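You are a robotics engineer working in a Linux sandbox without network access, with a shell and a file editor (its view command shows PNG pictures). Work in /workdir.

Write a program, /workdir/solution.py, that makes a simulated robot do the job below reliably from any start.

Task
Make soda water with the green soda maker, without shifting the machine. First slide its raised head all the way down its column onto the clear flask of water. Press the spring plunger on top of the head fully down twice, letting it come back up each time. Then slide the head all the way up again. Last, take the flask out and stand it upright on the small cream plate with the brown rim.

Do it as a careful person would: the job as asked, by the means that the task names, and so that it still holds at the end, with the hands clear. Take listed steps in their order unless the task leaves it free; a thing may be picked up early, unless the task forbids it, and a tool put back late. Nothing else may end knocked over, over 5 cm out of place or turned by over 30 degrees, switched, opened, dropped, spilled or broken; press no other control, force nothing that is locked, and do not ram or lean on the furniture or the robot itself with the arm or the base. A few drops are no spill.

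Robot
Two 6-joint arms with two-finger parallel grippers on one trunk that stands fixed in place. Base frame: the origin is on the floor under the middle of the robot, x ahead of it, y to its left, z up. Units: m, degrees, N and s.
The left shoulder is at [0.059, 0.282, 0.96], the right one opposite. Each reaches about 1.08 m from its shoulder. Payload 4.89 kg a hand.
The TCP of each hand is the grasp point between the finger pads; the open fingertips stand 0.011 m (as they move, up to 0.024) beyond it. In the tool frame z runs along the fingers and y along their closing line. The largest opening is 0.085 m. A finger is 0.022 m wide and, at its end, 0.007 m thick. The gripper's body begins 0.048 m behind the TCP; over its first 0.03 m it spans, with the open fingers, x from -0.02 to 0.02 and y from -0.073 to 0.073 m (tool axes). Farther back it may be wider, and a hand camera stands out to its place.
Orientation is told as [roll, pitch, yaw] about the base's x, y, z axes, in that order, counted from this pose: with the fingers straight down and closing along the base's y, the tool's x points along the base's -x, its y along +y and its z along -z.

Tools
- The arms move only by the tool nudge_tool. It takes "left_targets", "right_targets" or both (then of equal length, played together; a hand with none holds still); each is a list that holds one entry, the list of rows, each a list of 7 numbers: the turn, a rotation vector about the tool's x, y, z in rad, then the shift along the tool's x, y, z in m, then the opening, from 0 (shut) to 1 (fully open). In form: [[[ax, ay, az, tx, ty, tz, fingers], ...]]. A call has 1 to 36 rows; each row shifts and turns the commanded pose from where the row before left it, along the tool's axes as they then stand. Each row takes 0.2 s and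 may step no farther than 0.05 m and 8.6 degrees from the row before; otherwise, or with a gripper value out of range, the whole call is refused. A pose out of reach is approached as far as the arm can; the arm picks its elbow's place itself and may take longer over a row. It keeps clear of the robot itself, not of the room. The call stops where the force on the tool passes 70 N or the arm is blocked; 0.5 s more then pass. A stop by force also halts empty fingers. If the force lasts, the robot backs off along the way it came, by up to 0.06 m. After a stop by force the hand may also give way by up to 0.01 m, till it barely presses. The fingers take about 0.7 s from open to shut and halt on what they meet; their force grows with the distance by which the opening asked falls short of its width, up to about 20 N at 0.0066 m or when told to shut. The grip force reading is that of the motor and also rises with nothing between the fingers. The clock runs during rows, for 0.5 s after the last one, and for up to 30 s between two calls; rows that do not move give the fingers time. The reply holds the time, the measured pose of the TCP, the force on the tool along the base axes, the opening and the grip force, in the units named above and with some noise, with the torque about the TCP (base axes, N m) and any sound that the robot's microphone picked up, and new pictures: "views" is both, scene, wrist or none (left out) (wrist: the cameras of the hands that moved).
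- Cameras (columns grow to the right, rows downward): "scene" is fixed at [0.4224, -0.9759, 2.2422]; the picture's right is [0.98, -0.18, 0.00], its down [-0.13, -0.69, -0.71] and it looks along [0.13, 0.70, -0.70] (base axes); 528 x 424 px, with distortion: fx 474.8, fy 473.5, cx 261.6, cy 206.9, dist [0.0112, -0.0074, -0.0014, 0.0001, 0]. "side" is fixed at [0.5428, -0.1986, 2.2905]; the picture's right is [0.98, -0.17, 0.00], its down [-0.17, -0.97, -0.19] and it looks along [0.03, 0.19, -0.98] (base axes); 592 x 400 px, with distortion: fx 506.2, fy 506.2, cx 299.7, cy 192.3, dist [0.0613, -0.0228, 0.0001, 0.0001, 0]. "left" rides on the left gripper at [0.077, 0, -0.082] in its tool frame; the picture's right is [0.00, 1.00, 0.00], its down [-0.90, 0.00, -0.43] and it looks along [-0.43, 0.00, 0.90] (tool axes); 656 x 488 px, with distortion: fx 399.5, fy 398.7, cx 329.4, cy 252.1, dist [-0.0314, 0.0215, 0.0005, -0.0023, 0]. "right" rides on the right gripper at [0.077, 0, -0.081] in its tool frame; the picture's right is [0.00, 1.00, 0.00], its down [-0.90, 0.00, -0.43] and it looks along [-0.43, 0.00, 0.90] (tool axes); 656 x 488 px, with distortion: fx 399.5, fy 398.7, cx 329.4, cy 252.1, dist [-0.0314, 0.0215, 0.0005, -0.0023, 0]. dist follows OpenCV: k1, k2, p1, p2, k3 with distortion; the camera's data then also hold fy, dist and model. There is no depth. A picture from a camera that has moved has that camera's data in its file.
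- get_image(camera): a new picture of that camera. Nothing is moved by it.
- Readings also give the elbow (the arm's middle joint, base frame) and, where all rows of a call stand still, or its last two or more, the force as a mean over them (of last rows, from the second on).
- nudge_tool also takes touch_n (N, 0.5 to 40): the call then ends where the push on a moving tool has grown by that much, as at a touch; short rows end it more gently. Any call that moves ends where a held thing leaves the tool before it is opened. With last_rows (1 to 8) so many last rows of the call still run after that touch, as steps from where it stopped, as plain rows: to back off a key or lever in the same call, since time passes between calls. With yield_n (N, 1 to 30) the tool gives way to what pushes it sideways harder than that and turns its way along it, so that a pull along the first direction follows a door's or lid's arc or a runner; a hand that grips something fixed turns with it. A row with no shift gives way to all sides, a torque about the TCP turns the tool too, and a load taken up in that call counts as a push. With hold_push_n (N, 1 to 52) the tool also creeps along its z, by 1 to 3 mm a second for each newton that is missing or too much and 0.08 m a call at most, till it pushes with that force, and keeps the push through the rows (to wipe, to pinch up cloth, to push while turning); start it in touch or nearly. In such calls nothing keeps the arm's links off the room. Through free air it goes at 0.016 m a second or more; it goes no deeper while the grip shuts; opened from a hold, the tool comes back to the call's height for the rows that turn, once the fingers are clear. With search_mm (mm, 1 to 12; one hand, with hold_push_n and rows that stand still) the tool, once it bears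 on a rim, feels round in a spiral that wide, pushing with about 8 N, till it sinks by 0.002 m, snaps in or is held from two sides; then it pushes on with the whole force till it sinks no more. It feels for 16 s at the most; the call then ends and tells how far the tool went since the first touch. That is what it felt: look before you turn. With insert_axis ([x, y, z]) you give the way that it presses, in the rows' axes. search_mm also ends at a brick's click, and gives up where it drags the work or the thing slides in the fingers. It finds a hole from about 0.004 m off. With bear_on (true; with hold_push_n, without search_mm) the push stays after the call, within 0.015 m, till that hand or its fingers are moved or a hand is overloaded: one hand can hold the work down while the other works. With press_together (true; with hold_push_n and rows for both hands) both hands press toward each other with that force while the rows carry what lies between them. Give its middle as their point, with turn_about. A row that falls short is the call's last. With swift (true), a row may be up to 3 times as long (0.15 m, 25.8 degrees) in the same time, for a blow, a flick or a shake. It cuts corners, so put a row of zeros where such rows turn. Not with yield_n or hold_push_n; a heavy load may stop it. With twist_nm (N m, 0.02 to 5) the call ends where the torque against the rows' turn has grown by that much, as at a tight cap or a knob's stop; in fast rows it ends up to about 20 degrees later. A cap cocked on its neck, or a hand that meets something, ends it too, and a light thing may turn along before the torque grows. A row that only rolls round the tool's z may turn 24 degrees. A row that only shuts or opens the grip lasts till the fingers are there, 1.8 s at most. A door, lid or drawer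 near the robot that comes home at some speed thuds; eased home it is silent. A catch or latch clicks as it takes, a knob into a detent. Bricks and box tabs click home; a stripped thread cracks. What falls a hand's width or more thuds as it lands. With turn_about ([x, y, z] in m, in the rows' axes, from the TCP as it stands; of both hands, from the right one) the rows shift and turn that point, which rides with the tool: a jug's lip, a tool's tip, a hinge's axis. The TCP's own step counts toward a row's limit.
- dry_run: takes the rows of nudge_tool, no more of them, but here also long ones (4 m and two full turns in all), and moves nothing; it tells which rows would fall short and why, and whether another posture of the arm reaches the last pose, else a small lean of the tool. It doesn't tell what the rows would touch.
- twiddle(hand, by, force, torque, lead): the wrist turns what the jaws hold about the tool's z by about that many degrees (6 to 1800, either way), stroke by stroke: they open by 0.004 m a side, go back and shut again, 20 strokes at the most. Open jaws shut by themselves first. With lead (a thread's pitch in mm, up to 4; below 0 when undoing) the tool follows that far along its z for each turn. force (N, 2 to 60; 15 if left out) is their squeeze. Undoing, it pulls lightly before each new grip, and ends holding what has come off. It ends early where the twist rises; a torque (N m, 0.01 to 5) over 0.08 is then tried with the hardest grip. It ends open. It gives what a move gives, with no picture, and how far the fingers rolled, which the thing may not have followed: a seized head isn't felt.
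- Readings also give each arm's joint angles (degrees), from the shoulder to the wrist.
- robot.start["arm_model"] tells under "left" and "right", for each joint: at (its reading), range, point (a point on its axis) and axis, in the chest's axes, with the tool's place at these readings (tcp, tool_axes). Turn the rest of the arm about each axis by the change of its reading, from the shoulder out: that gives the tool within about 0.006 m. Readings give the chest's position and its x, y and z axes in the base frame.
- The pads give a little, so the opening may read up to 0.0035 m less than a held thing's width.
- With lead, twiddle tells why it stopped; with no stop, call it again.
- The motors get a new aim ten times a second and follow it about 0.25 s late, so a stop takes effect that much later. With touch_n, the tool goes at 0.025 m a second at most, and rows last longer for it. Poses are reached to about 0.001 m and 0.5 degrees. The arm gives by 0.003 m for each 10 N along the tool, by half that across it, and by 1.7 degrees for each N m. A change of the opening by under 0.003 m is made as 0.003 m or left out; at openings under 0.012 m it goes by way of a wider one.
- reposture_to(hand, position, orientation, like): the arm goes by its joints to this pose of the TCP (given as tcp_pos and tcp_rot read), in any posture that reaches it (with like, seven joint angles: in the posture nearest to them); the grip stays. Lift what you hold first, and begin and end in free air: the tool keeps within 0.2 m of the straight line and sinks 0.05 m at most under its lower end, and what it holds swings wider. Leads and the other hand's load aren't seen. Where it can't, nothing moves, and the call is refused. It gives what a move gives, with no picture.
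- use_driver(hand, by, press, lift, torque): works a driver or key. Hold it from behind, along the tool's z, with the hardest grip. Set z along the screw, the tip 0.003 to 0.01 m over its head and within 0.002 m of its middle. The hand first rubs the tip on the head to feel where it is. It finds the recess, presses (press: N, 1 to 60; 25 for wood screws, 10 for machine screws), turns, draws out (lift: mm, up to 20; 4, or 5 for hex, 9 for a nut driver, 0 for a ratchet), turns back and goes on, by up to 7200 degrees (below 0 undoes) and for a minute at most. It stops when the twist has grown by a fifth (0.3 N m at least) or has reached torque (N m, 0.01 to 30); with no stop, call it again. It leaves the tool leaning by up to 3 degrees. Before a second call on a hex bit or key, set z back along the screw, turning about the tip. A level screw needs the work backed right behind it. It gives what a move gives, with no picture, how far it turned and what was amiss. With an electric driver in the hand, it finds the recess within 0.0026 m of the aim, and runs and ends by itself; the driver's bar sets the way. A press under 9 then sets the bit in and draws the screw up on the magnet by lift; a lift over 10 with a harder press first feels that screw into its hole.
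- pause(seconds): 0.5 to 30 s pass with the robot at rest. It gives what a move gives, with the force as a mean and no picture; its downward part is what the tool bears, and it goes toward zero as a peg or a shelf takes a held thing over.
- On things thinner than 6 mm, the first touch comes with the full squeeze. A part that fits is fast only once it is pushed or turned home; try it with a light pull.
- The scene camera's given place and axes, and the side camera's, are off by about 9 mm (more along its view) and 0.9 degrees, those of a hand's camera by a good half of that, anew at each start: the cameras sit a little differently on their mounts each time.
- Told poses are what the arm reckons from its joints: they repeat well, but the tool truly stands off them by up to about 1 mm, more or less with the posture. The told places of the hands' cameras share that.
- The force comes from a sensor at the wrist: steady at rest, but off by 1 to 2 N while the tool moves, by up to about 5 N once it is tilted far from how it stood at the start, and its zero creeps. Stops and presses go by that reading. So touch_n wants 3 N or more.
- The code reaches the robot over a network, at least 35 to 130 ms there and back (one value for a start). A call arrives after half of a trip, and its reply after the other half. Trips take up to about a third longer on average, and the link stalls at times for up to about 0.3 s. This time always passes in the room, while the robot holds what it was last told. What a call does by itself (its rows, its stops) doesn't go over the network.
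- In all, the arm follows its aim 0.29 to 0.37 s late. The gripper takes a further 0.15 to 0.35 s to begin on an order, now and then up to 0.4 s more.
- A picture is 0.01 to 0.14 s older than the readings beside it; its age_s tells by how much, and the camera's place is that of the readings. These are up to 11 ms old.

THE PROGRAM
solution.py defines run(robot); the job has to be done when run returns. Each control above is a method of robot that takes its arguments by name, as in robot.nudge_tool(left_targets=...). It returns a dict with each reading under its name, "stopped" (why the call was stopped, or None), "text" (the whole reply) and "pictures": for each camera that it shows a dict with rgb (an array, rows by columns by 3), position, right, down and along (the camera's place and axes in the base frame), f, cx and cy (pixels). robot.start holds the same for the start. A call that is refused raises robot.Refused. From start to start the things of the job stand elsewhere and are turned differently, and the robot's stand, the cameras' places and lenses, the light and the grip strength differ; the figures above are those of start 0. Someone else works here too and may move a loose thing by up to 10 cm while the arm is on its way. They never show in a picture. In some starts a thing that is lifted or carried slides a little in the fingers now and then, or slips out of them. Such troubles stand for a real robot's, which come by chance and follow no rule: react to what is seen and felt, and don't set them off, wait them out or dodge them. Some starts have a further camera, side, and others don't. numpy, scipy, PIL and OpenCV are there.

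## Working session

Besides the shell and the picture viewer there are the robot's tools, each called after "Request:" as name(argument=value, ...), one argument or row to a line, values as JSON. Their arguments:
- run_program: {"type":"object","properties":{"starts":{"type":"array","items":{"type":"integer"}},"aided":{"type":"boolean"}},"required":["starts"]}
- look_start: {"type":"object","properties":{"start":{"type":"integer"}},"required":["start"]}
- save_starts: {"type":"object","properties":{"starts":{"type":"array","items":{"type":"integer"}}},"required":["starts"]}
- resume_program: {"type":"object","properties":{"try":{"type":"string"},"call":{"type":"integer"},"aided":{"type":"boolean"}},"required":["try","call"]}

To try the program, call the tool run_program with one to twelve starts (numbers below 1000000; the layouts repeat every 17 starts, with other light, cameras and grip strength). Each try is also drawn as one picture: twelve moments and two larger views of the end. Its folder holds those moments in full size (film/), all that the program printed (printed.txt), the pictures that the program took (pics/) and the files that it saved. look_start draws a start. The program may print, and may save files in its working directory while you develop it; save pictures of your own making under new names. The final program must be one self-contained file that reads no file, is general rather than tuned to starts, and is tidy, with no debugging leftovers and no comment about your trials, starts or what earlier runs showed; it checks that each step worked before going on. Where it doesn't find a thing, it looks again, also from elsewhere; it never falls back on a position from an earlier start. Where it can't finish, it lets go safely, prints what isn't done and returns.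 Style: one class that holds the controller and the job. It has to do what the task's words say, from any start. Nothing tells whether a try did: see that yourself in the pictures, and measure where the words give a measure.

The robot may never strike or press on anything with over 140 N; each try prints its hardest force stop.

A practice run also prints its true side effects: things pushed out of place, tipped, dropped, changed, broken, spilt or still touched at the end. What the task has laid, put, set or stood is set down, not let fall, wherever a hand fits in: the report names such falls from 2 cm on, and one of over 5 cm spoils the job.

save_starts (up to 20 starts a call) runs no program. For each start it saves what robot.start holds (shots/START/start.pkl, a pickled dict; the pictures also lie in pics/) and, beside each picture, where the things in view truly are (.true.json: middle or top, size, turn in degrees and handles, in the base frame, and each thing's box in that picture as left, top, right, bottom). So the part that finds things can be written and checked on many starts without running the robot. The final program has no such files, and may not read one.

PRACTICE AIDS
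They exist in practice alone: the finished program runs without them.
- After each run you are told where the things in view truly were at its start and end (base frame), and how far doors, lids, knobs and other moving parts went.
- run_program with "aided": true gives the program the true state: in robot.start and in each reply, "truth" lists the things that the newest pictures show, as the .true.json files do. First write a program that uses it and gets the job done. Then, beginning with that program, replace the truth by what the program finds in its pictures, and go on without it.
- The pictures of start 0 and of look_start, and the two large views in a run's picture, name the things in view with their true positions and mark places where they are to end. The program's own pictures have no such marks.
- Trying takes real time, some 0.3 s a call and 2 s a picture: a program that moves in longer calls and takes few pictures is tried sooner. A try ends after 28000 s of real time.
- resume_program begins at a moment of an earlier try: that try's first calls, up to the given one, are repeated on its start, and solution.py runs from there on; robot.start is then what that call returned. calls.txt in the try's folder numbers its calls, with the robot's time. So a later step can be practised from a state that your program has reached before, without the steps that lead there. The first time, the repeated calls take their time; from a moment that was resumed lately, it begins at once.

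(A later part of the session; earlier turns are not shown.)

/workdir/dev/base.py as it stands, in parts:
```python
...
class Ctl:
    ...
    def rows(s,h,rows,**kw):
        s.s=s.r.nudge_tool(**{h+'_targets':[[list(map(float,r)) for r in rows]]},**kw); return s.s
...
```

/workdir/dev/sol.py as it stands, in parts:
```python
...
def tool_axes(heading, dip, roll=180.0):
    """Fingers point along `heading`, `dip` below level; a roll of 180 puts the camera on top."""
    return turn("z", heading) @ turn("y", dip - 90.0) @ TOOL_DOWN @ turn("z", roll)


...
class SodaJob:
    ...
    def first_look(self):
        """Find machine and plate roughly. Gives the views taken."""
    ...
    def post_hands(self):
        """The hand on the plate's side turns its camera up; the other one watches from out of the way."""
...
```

```bash
cd /workdir && head -60 runs/009_start19/log.txt | cut -c1-260; cat runs/009_start19/printed.txt; cat dev/kin.py
```

```text
> first_look []
  = scan_for_machine  True score 1.089 (array([0.65  , 0.0125, 0.925 ]), 0.0) 0.1s
  = find_plate left None score 0.136  0.3s
  = find_plate right [ 0.71   -0.2635  0.925 ] score 0.341  0.3s
    #1 l t=4.2 [0.4403, 0.2732, 1.3048] F [-0.4, -0.9, -0.9] w 0.0852 
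    #2 r t=8.1 [0.4195, -0.0497, 1.2997] F [1.4, -2.7, 1.2] w 0.0852 
> survey_machine []
    #3 r t=9.8 [0.4206, -0.1482, 1.2856] F [1.4, -3.8, 0.3] w 0.0852 
      truth [(' head', [0.712, 0.01, 1.336], 0.1584), ('flask', [0.668, 0.01, 1.023], 0), ('plate', [0.727, -0.258, 0.922], 0)]
    #4 r t=12.0 [0.4121, -0.0627, 1.2857] F [1.7, -3.3, -0.5] w 0.0852 
      truth [(' head', [0.712, 0.01, 1.336], 0.1584), ('flask', [0.668, 0.01, 1.023], 0), ('plate', [0.727, -0.258, 0.922], 0)]
    #5 r t=14.1 [0.3909, 0.0122, 1.2852] F [1.9, -4.2, -1.1] w 0.0852 
      truth [(' head', [0.712, 0.01, 1.336], 0.1584), ('flask', [0.668, 0.01, 1.023], 0), ('plate', [0.727, -0.258, 0.922], 0)]
    #6 r t=16.8 [0.4073, 0.0119, 1.286] F [1.5, -4.1, -1.3] w 0.0852 
    #7 r t=17.9 [0.4073, 0.0119, 1.2859] F [1.5, -4.0, -1.4] w 0.0852 
> withdraw []
Stopped: the arm did not get to [0.43 0.01 1.28]. Not done: finding the soda maker, lowering the head, the first press, the second press, raising the head, standing the flask on the plate, seeing that the head is still up.
import pickle, numpy as np
from scipy.spatial.transform import Rotation as Rot
from scipy.optimize import least_squares
S=pickle.load(open('/workdir/shots/0/start.pkl','rb'))
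R0=np.diag([-1.,1,-1]); CH=np.array([0,0,0.96])
def fk(hand,q,pts=False):
    m=S['arm_model'][hand]; R=np.eye(3); t=np.zeros(3); P=[]
    for i in range(7):
        p=np.array(m['point'][i]); a=np.array(m['axis'][i])
        P.append(R@p+t+CH)
        if not a.any(): continue
        Ri=Rot.from_rotvec(a/np.linalg.norm(a)*np.radians(q[i]-m['at'][i])).as_matrix()
        t=R@(p-Ri@p)+t; R=R@Ri
    pos=R@np.array(m['tcp'])+t+CH; Rt=R@np.array(m['tool_axes']).T
    return (pos,Rt,np.array(P)) if pts else (pos,Rt)
def tool(yaw,dip,roll):
    """fingers point along yaw, dip degrees below level; roll 0: camera below, 180: camera above"""
    return Rot.from_euler('z',yaw,degrees=True).as_matrix()@Rot.from_euler('y',dip-90,degrees=True).as_matrix()@R0@Rot.from_euler('z',roll,degrees=True).as_matrix()
def ik(hand,pos,R,q0):
    idx=[0,1,3,4,5,6]
    def f(x):
        q=np.zeros(7); q[idx]=x; p,Rt=fk(hand,q)
        return np.r_[p-pos,0.3*Rot.from_matrix(Rt@R.T).as_rotvec()]
    r=least_squares(f,np.array(q0,float)[idx],x_scale=50)
    q=np.zeros(7); q[idx]=r.x
    return q,np.linalg.norm(r.fun)
def allik(hand,pos,R,n=30):
    rg=np.array(S['arm_model'][hand]['range']); rng=np.random.default_rng(0); out=[]
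    for k in range(n):
        q,e=ik(hand,pos,R,rng.uniform(rg[:,0],rg[:,1]))
        q=(q-rg[:,0])%360+rg[:,0]; q[2]=0
        if e<1e-4 and (q<=rg[:,1]+1e-6).all() and not any(abs(q-o).max()<1 for o in out): out.append(q)
    return out
if __name__=='__main__':
    np.set_printoptions(precision=2,suppress=True,linewidth=200)
    for name,p,R in [('tab hi',(0.66,0,1.322),tool(0,0,90)),('tab hi-',(0.66,0,1.322),tool(0,0,-90)),('tab lo',(0.61,-0.04,1.164),tool(0,0,90)),
        ('plunge cam below',(0.743,0,1.24),tool(0,50,0)),('plunge above',(0.743,0,1.24),tool(0,50,180)),
        ('flask below',(0.718,0,1.05),tool(0,20,0)),('flask above',(0.718,0,1.05),tool(0,15,180)),
        ('plate below',(0.72,-0.3,1.05),tool(0,20,0)),('plate above',(0.72,-0.3,1.05),tool(0,15,180)),('plate above near',(0.60,-0.3,1.05),tool(0,15,180))]:
        print(name)
        for q in allik('right',np.array(p),R):
            P=fk('right',q,True)[2]; print('  ',q,'elbow',P[3],'w1',P[4],'w2',P[5])
```

```bash
cd /workdir && grep -v truth runs/009_start22/log.txt | cut -c1-200 | head -260
```

```text
> first_look []
  = scan_for_machine  True score 1.244 (array([0.7125, 0.0125, 0.9125]), 0.0) 0.1s
  = find_plate left None score 0.137  0.3s
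  = find_plate right [ 0.7405 -0.2355  0.9125] score 0.768  0.3s
    #1 l t=4.2 [0.5028, 0.2725, 1.2926] F [2.2, 1.0, 2.2] w 0.085 
    #2 r t=8.1 [0.4199, -0.0501, 1.3002] F [-5.2, -3.3, -0.2] w 0.085 
> survey_machine []
    #3 r t=9.8 [0.4825, -0.148, 1.2727] F [-6.4, -3.6, -0.3] w 0.085 
    #4 r t=11.9 [0.474, -0.063, 1.2722] F [-4.7, -4.5, -0.3] w 0.085 
    #5 r t=14.1 [0.4523, 0.0123, 1.2722] F [-5.5, -5.2, 0.3] w 0.085 
    #6 r t=18.6 [0.4935, 0.0121, 1.2717] F [-5.7, -5.3, 0.1] w 0.085 
  = calibrate  True score 307 (array([ 0.2413, -5.0356, 11.3776]), array([-0.636 ,  0.1685,  0.1035])) 0.8s
  = scan_for_machine  True score 1.555 (array([0.7365, 0.0125, 0.9125]), -5.0) 0.1s
  = scan_for_head  None score 1.555 0.16 0.0s
  = fit_machine  None score 1.555 (array([0.7184, 0.0106, 0.9091]), np.float64(0.21019260007743554), np.float64(0.16029230934088318)) 0.1s
  = machine_in_place right True score (114, 0.75)  0.0s
  = machine_in_place right False score (0, 0)  0.0s
  = machine_in_place right True score (95, 0.74)  0.0s
  = machine_in_place right True score (107, 0.45)  0.0s
    #7 r t=21.6 [0.5045, 0.0097, 1.3222] F [-5.6, -5.1, -0.4] w 0.0433 
  = find_flask  [0.7149 0.0121 0.9271] score 0.626  0.0s
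> slide_head [-1]
    #8 r t=22.8 [0.5045, 0.0097, 1.3222] F [-5.5, -5.3, -0.3] w 0.0433 
  = machine_in_place right True score (105, 0.5)  0.0s
    #9 r t=25.0 [0.6045, 0.009, 1.3221] F [-5.5, -5.1, 0.3] w 0.0433 
    #10 r t=27.7 [0.6442, 0.0097, 1.3222] F [-5.8, -5.2, 0.0] w 0.0433 
    #11 r t=29.9 [0.6442, 0.0097, 1.322] F [-5.7, -5.1, 0.3] w 0.0094 
> run_to_stop [-1]
    #12 r t=31.6 [0.6441, 0.0095, 1.3172] F [-5.2, -4.8, 2.2] w 0.009 
    #13 r t=38.8 [0.644, 0.0093, 1.1664] F [-4.5, -1.7, 2.8] w 0.009 
    #14 r t=40.5 [0.644, 0.0093, 1.1661] F [-4.8, -2.0, 2.5] w 0.009 
    #15 r t=42.2 [0.6442, 0.0094, 1.1652] F [-4.0, -1.6, 2.5] w 0.009 
    #16 r t=43.9 [0.6441, 0.0091, 1.1642] F [-5.1, -2.2, 2.7] w 0.009 
    #17 r t=45.6 [0.6441, 0.0093, 1.1636] F [-4.3, -1.6, 3.1] w 0.009 
    #18 r t=47.2 [0.6441, 0.0093, 1.1636] F [-4.7, -2.1, 5.7] w 0.009 
    #19 r t=48.9 [0.6441, 0.0093, 1.1635] F [-4.7, -2.0, 8.0] w 0.009 
    #20 r t=50.6 [0.6441, 0.0093, 1.1635] F [-4.9, -2.3, 6.1] w 0.009 
    #21 r t=53.3 [0.6441, 0.0093, 1.1636] F [-5.7, -5.0, 0.6] w 0.0429 
    #22 r t=56.2 [0.5042, 0.0087, 1.1627] F [-5.1, -5.4, 0.4] w 0.0429 
  = machine_in_place right True score (104, 0.5)  0.0s
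  = find_flask  [0.7149 0.0121 0.9271] score 0.724  0.1s
> press_plunger []
    #23 r t=60.9 [0.5642, 0.0095, 1.2813] F [-4.7, -4.9, -0.1] w 0.0 
  = machine_in_place right True score (85, 1.0)  0.0s
    #24 r t=63.4 [0.7145, 0.0086, 1.2655] F [-5.0, -5.3, 0.0] w 0.0 
    #25 r t=65.3 [0.7147, 0.0087, 1.2549] F [-4.8, -5.1, 0.2] w 0.0 
    #26 r t=67.0 [0.7147, 0.0086, 1.2519] F [-4.7, -5.2, 1.8] w 0.0 
    #27 r t=68.7 [0.7147, 0.0086, 1.2504] F [-4.4, -5.3, 4.5] w 0.0 
    #28 r t=70.4 [0.7143, 0.0086, 1.2483] F [-4.1, -5.1, 6.1] w 0.0 
    #29 r t=72.1 [0.7143, 0.0085, 1.2454] F [-3.5, -4.9, 7.6] w 0.0 
    #30 r t=73.8 [0.7144, 0.0083, 1.2433] F [-3.6, -5.1, 8.5] w 0.0  heard: click
    #31 r t=75.4 [0.7145, 0.0084, 1.2416] F [-3.2, -5.1, 9.6] w 0.0 
    #32 r t=77.1 [0.7143, 0.0085, 1.2395] F [-2.7, -4.7, 11.8] w 0.0 
    #33 r t=78.8 [0.7142, 0.0084, 1.2393] F [-2.5, -4.9, 16.8] w 0.0 
    #34 r t=81.1 [0.7146, 0.0086, 1.2482] F [-3.6, -5.2, 5.3] w 0.0 
    #35 r t=83.2 [0.7146, 0.0086, 1.2651] F [-4.7, -5.4, -0.2] w 0.0 
    #36 r t=86.1 [0.5644, 0.0094, 1.2658] F [-4.3, -4.7, 0.1] w 0.0 
> press_plunger []
    #37 r t=87.2 [0.5646, 0.0094, 1.2806] F [-4.3, -5.1, -0.3] w 0.0 
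  = machine_in_place right True score (85, 1.0)  0.0s
    #38 r t=89.8 [0.714, 0.0091, 1.265] F [-4.8, -5.1, 0.1] w 0.0 
    #39 r t=91.6 [0.7139, 0.0088, 1.2547] F [-4.8, -4.9, 0.6] w 0.0 
    #40 r t=93.3 [0.7139, 0.009, 1.2522] F [-5.0, -5.0, 2.2] w 0.0 
    #41 r t=95.0 [0.7138, 0.0091, 1.2502] F [-4.7, -5.4, 5.0] w 0.0 
    #42 r t=96.7 [0.7138, 0.009, 1.248] F [-3.9, -4.9, 6.4] w 0.0 
    #43 r t=98.4 [0.7136, 0.0089, 1.2453] F [-3.5, -4.8, 7.7] w 0.0 
    #44 r t=100.1 [0.7141, 0.0087, 1.2435] F [-3.6, -5.1, 9.0] w 0.0  heard: click
    #45 r t=101.8 [0.7137, 0.0088, 1.2416] F [-3.6, -4.9, 9.8] w 0.0 
    #46 r t=103.5 [0.7137, 0.0089, 1.2395] F [-2.9, -4.5, 12.7] w 0.0 
    #47 r t=105.2 [0.7136, 0.0089, 1.2393] F [-2.6, -4.5, 17.8] w 0.0 
    #48 r t=107.5 [0.7138, 0.0089, 1.2477] F [-3.9, -5.3, 5.4] w 0.0 
    #49 r t=109.5 [0.7143, 0.0089, 1.2653] F [-4.6, -5.1, -0.2] w 0.0 
    #50 r t=112.4 [0.5644, 0.009, 1.2656] F [-4.1, -5.0, 0.1] w 0.0 
> slide_head [1]
    #51 r t=116.9 [0.504, 0.0089, 1.1621] F [-4.8, -5.4, 0.3] w 0.0425 
  = machine_in_place right True score (104, 0.46)  0.0s
    #52 r t=119.1 [0.6045, 0.0086, 1.1615] F [-5.6, -5.1, 0.4] w 0.0425 
    #53 r t=121.7 [0.6444, 0.0086, 1.162] F [-5.7, -5.3, 0.2] w 0.0425 
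    #54 r t=124.0 [0.6446, 0.0085, 1.1639] F [-5.3, -5.4, 4.5] w 0.009 
> run_to_stop [1]
    #55 r t=125.7 [0.6447, 0.0085, 1.165] F [-5.8, -5.4, -8.7] w 0.009 
    #56 r t=132.9 [0.6445, 0.0091, 1.3168] F [-5.4, -5.3, -8.2] w 0.009 
    #57 r t=134.6 [0.6445, 0.0091, 1.317] F [-4.8, -5.0, -7.9] w 0.009 
    #58 r t=136.3 [0.6442, 0.0091, 1.3183] F [-5.5, -5.3, -7.8] w 0.009 
    #59 r t=138.0 [0.6444, 0.0089, 1.3191] F [-6.6, -5.5, -7.8] w 0.009 
    #60 r t=139.7 [0.6444, 0.0091, 1.3205] F [-6.5, -5.5, -7.7] w 0.009 
    #61 r t=141.3 [0.6444, 0.0091, 1.3209] F [-6.4, -5.4, -8.2] w 0.009 
    #62 r t=143.0 [0.6443, 0.009, 1.3226] F [-6.5, -5.2, -8.1] w 0.009 
    #63 r t=144.7 [0.6443, 0.009, 1.323] F [-6.5, -5.4, -8.2] w 0.009 
    #64 r t=146.4 [0.6445, 0.0089, 1.3237] F [-5.0, -4.7, -10.6] w 0.009 
    #65 r t=148.1 [0.6444, 0.0089, 1.3236] F [-5.1, -4.7, -6.1] w 0.009 
    #66 r t=150.3 [0.6445, 0.0089, 1.3227] F [-5.0, -5.2, 0.0] w 0.0429 
    #67 r t=153.2 [0.5046, 0.0096, 1.3235] F [-4.9, -5.1, 0.2] w 0.0429 
  = machine_in_place right True score (104, 0.61)  0.0s
> survey_plate []
    #68 r t=157.8 [0.5005, -0.2367, 1.1793] F [-3.5, -4.4, 0.5] w 0.085 
  = find_plate right [ 0.7424 -0.2334  0.9091] score 0.802  0.3s
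  = find_plate left [ 0.7404 -0.2294  0.9091] score 0.371  0.3s
  = find_plate scene [ 0.7364 -0.2354  0.9091] score 0.535  0.3s
  = find_plate side [ 0.7424 -0.2194  0.9091] score 0.687  0.3s
> take_flask []
> survey_flask []
    #69 r t=160.9 [0.5196, -0.0842, 1.1264] F [-5.0, -4.9, 0.6] w 0.085 
    #70 r t=162.9 [0.4991, 0.0091, 1.1261] F [-4.4, -5.5, 0.3] w 0.085 
  = find_flask  [0.7179 0.0111 0.9271] score 0.754  0.3s
    #71 r t=165.6 [0.5949, 0.0091, 1.0389] F [-5.0, -5.4, 0.6] w 0.085 
  = find_flask  [0.7199 0.0096 0.9271] score 0.659  0.0s
  = find_flask  [0.7184 0.0116 0.9271] score 0.703  0.1s
    #72 r t=167.7 [0.6552, 0.0094, 1.0385] F [-4.9, -5.4, 0.4] w 0.085 
  = find_flask  [0.7159 0.0101 0.9271] score 0.61  0.0s
  = find_flask  [0.7184 0.0116 0.9271] score 0.669  0.2s
    #73 r t=171.1 [0.7153, 0.0092, 1.038] F [-4.8, -5.3, 0.2] w 0.085 
  = find_flask  [0.7254 0.0116 0.9271] score 0.349  0.1s
    #74 r t=173.8 [0.5954, 0.0094, 1.0383] F [-4.1, -5.4, 0.1] w 0.085 
> survey_flask []
    #75 r t=175.7 [0.5199, -0.0829, 1.1266] F [-5.0, -4.4, -0.2] w 0.085 
    #76 r t=177.6 [0.4999, 0.01, 1.1269] F [-4.6, -5.4, 0.4] w 0.085 
  = find_flask  [0.7184 0.0111 0.9271] score 0.739  0.3s
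    #77 r t=180.3 [0.5955, 0.0092, 1.0384] F [-4.9, -5.2, 0.6] w 0.085 
  = find_flask  [0.7194 0.0101 0.9271] score 0.708  0.0s
  = find_flask  [0.7179 0.0111 0.9271] score 0.718  0.1s
    #78 r t=182.4 [0.6555, 0.0089, 1.0387] F [-5.0, -5.3, 0.1] w 0.085 
  = find_flask  [0.7154 0.0101 0.9271] score 0.63  0.0s
  = find_flask  [0.7184 0.0116 0.9271] score 0.675  0.2s
    #79 r t=185.8 [0.7157, 0.0099, 1.0386] F [-5.0, -5.1, 0.6] w 0.085 
  = find_flask  [0.7224 0.0136 0.9271] score 0.434  0.1s
  = find_flask  [0.7194 0.0116 0.9271] score 0.596  0.3s
    #80 r t=188.2 [0.7157, 0.01, 1.0387] F [-5.3, -5.2, 0.6] w 0.0737 
  = flask_in_hand  [-0.003  -0.      0.1115] score 0.414  0.1s
> carry []
    #81 r t=189.7 [0.7157, 0.0099, 1.0484] F [-4.6, -4.6, -3.9] w 0.0737 
  = flask_in_hand  [0.001 0.    0.111] score 0.444  0.1s
> carry []
    #82 r t=193.2 [0.7185, -0.0499, 1.0495] F [-4.8, -4.7, -3.9] w 0.0737 
  = flask_in_hand  [-0.004  -0.      0.1115] score 0.345  0.1s
    #83 r t=194.2 [0.7135, -0.0492, 1.0484] F [-4.5, -5.0, -4.1] w 0.0737 
  = flask_in_hand  [-0.001 -0.     0.111] score 0.472  0.1s
    #84 r t=195.3 [0.7167, -0.0497, 1.0486] F [-4.7, -4.8, -3.5] w 0.0737 
  = flask_in_hand  [-0.004  -0.      0.1115] score 0.393  0.1s
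    #85 r t=196.3 [0.7141, -0.0491, 1.0488] F [-4.6, -5.1, -3.5] w 0.0737 
  = flask_in_hand  [0.    0.    0.111] score 0.494  0.1s
    #86 r t=197.3 [0.7171, -0.0498, 1.0492] F [-5.1, -5.0, -3.9] w 0.0737 
  = flask_in_hand  [-0.001 -0.     0.111] score 0.408  0.1s
> carry []
    #87 r t=198.6 [0.7175, -0.0497, 1.0564] F [-5.0, -4.8, -4.1] w 0.0737 
  = flask_in_hand  [-0.006  -0.      0.1115] score 0.344  0.1s
    #88 r t=202.2 [0.7225, -0.1092, 1.0572] F [-4.8, -4.5, -3.8] w 0.0737 
  = flask_in_hand  [-0.001 -0.     0.111] score 0.452  0.1s
    #89 r t=205.8 [0.731, -0.1688, 1.0568] F [-4.6, -4.4, -4.0] w 0.0737 
  = flask_in_hand  [-0.006  -0.      0.1115] score 0.421  0.1s
    #90 r t=209.3 [0.7345, -0.2284, 1.057] F [-4.8, -4.6, -4.0] w 0.0737 
  = flask_in_hand  [0.    0.    0.111] score 0.468  0.1s
    #91 r t=210.6 [0.7414, -0.2341, 1.0567] F [-5.2, -5.0, -4.4] w 0.0737 
  = flask_in_hand  [-0.002 -0.     0.111] score 0.503  0.1s
> plate_moved []
  = find_plate left [ 0.7404 -0.2294  0.9091] score 0.405  0.3s
> set_down []
    #92 r t=213.7 [0.7417, -0.2342, 1.0285] F [-4.9, -5.1, -3.7] w 0.0737 
    #93 r t=215.4 [0.7417, -0.2343, 1.0277] F [-5.1, -5.0, -3.8] w 0.0737 
    #94 r t=217.1 [0.7418, -0.2344, 1.0269] F [-4.8, -5.2, -3.7] w 0.0737 
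    #95 r t=218.8 [0.7419, -0.2344, 1.0255] F [-5.0, -5.1, -0.9] w 0.0737 
    #96 r t=220.5 [0.7419, -0.2342, 1.0255] F [-6.2, -6.0, 3.6] w 0.0737 
  = flask_in_hand  [0.    0.    0.111] score 0.518  0.1s
> plate_moved []
  = find_plate left [ 0.7404 -0.2294  0.9091] score 0.392  0.3s
> let_go []
    #97 r t=223.6 [0.7419, -0.2342, 1.0255] F [-5.1, -4.9, 0.4] w 0.085 
    #98 r t=226.3 [0.6112, -0.2335, 1.024] F [-4.7, -5.1, 0.1] w 0.085 
> survey_flask []
    #99 r t=228.2 [0.5434, -0.1429, 1.1142] F [-4.1, -5.0, 0.4] w 0.085 
    #100 r t=230.1 [0.5234, -0.2362, 1.1151] F [-4.7, -4.8, 0.2] w 0.085 
  = find_flask  [ 0.7409 -0.2332  0.9141] score 0.554  0.3s
> survey_plate []
    #101 r t=232.1 [0.5024, -0.2353, 1.1798] F [-4.0, -4.6, 0.1] w 0.085 
  = find_plate right [ 0.7424 -0.2334  0.9091] score 0.676  0.3s
  = find_plate left [ 0.7384 -0.2274  0.9091] score 0.411  0.3s
  = find_plate scene [ 0.7364 -0.2354  0.9091] score 0.476  0.3s
  = find_plate side [ 0.7424 -0.2194  0.9091] score 0.632  0.3s
> keep_head_up []
    #102 r t=235.3 [0.4571, -0.0865, 1.2691] F [-5.5, -5.5, 0.2] w 0.085 
  = machine_in_place right True score (103, 0.56)  0.0s
```

```bash
cd /workdir && cat > dev/e4.py <<'EOF'

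def run(robot):
    J=SodaJob(robot); J.first_look(); J.post_hands()
    def dry(poses):
        position, axes = J.aim['right']; rows=[]
        for p,a in poses:
            rows.append(np.r_[Rotation.from_matrix(axes.T@a).as_rotvec(),(p-position)@axes].tolist()+[1.0]); position,axes=p,a
        r=robot.dry_run(right_targets=[rows]); return r['text']
    out=open('dry.txt','w')
    for y in (0.06,0.01,-0.04):
      for z in (1.16,1.32):
        for x in (0.36,0.39,0.42,0.45):
            for roll in (90,180,270):
                p=np.array([x,y,z]); t=dry([(np.array([0.5,y,z]),tool_axes(0,0,180)),(np.array([0.5,y,z]),tool_axes(0,0,roll)),(p,tool_axes(0,0,roll))])
                print(x,y,z,roll,t[:400].replace('\n',' | '),file=out)
EOF
cat dev/sol.py dev/e4.py > solution.py
```

```text
(no output)
```

Request:
run_program(
  starts=[19],
  aided=true,
)

```text
start 19: the program ran to its end; ended at 11 s after 74 calls; force stops 0; side effects: none; picture: runs/010_start19/film.png
truly, at the start (base frame, m): soda maker head middle [0.712, 0.01, 1.336], slid to 0.1584 (shut 0.0, open 0.16); soda maker plunger middle [0.693, 0.01, 1.39], slid to -0.0 (shut 0.0, open 0.012); soda flask middle [0.668, 0.01, 1.023], turned 0.0 degrees; side plate middle [0.727, -0.258, 0.922], turned 37.0 degrees; espresso beaker middle [0.67, 0.22, 0.953], turned 0.0 degrees; mug middle [0.684, 0.412, 0.958], turned 40.0 degrees; water jug middle [0.68, -0.5, 0.982], turned 90.0 degrees; kettle switch middle [0.813, 0.263, 0.948], turned to 0.0 degrees (shut 0.0, open 14.0); kettle lid middle [0.911, 0.315, 1.125], turned to -0.0 degrees (shut 0.0, open 82.0); soda maker middle [0.723, 0.01, 1.125], turned -90.0 degrees; descaler drawer middle [0.875, -0.313, 1.46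], slid to 0.0 (shut 0.0, open 0.16); coffee filter drawer middle [0.875, 0.213, 1.46], slid to 0.0 (shut 0.0, open 0.16)
truly, at the end (base frame, m): soda maker head middle [0.712, 0.01, 1.336], slid to 0.1584 (shut 0.0, open 0.16); soda maker plunger middle [0.693, 0.01, 1.39], slid to -0.0 (shut 0.0, open 0.012); soda flask middle [0.668, 0.01, 1.023], turned 0.0 degrees; side plate middle [0.727, -0.258, 0.922], turned 37.0 degrees; espresso beaker middle [0.67, 0.22, 0.953], turned 0.0 degrees; mug middle [0.684, 0.412, 0.958], turned 40.0 degrees
truly, parts that move: soda maker head slides from 0 (shut) to 160 (open) mm: 158.4 at the start, 158.4 to 158.4 on the way, 158.4 at the end; soda maker plunger slides from 0 (shut) to 12 (open) mm: -0 at the start, -0 to -0 on the way, -0 at the end; kettle switch turns from 0 (shut) to 14 (open) degrees: 0 at the start, 0 to 0 on the way, 0 at the end; kettle lid turns from 0 (shut) to 82 (open) degrees: -0 at the start, -0 to -0 on the way, -0 at the end; descaler drawer slides from 0 (shut) to 160 (open) mm: 0 at the start, 0 to 0 on the way, 0 at the end; coffee filter drawer slides from 0 (shut) to 160 (open) mm: 0 at the start, 0 to 0 on the way, 0 at the end
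```

```bash
cd /workdir && head -3 runs/010_start19/dry.txt; echo; awk '{k=$0; sub(/^[^ ]+ [^ ]+ [^ ]+ [^ ]+ /,"",k); print $1,$2,$3,$4,substr(k,1,150)}' runs/010_start19/dry.txt | grep -v -i "all rows\|every row" | head -50
```

```text
0.36 0.06 1.16 90 right hand would fall short: row 3 (row 3: the arm would meet the robot's body; short by 0.06 m and 0.0 degrees; no clear posture reaches the last pose from here; it does with the tool turned by [0.0, 15.0, 0.0] degrees about the base axes)
0.36 0.06 1.16 180 every row is in reach
0.36 0.06 1.16 270 right hand would fall short: row 3 (row 3: the arm would meet the robot's body; short by 0.06 m and 0.0 degrees; no clear posture reaches the last pose from here; it does with the tool turned by [0.0, -15.0, 0.0] degrees about the base axes)

0.36 0.06 1.16 90 right hand would fall short: row 3 (row 3: the arm would meet the robot's body; short by 0.06 m and 0.0 degrees; no clear posture reaches the last pos
0.36 0.06 1.16 270 right hand would fall short: row 3 (row 3: the arm would meet the robot's body; short by 0.06 m and 0.0 degrees; no clear posture reaches the last pos
0.39 0.06 1.16 90 right hand would fall short: row 3 (row 3: the arm would meet the robot's body; short by 0.029 m and 0.0 degrees; another posture of the arm reaches t
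0.39 0.06 1.16 270 right hand would fall short: row 3 (row 3: the arm would meet the robot's body; short by 0.031 m and 0.0 degrees; another posture of the arm reaches t
0.36 0.06 1.32 90 right hand would fall short: row 3 (row 3: the arm would meet the robot's body; short by 0.05 m and 0.0 degrees; no clear posture reaches the last pos
0.36 0.06 1.32 270 right hand would fall short: row 3 (row 3: the arm would meet the robot's body; short by 0.05 m and 0.0 degrees; no clear posture reaches the last pos
0.39 0.06 1.32 90 right hand would fall short: row 3 (row 3: the arm would meet the robot's body; short by 0.02 m and 0.0 degrees; another posture of the arm reaches th
0.39 0.06 1.32 270 right hand would fall short: row 3 (row 3: the arm would meet the robot's body; short by 0.02 m and 0.0 degrees; no clear posture reaches the last pos
0.36 0.01 1.16 90 right hand would fall short: row 3 (row 3: the arm would meet the robot's body; short by 0.032 m and 0.0 degrees; another posture of the arm reaches t
0.36 0.01 1.16 270 right hand would fall short: row 3 (row 3: the arm would meet the robot's body; short by 0.032 m and 0.0 degrees; another posture of the arm reaches t
0.36 0.01 1.32 90 right hand would fall short: row 3 (row 3: the arm would meet the robot's body; short by 0.023 m and 0.0 degrees; no clear posture reaches the last po
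0.36 0.01 1.32 270 right hand would fall short: row 3 (row 3: the arm would meet the robot's body; short by 0.023 m and 0.0 degrees; no clear posture reaches the last po
```

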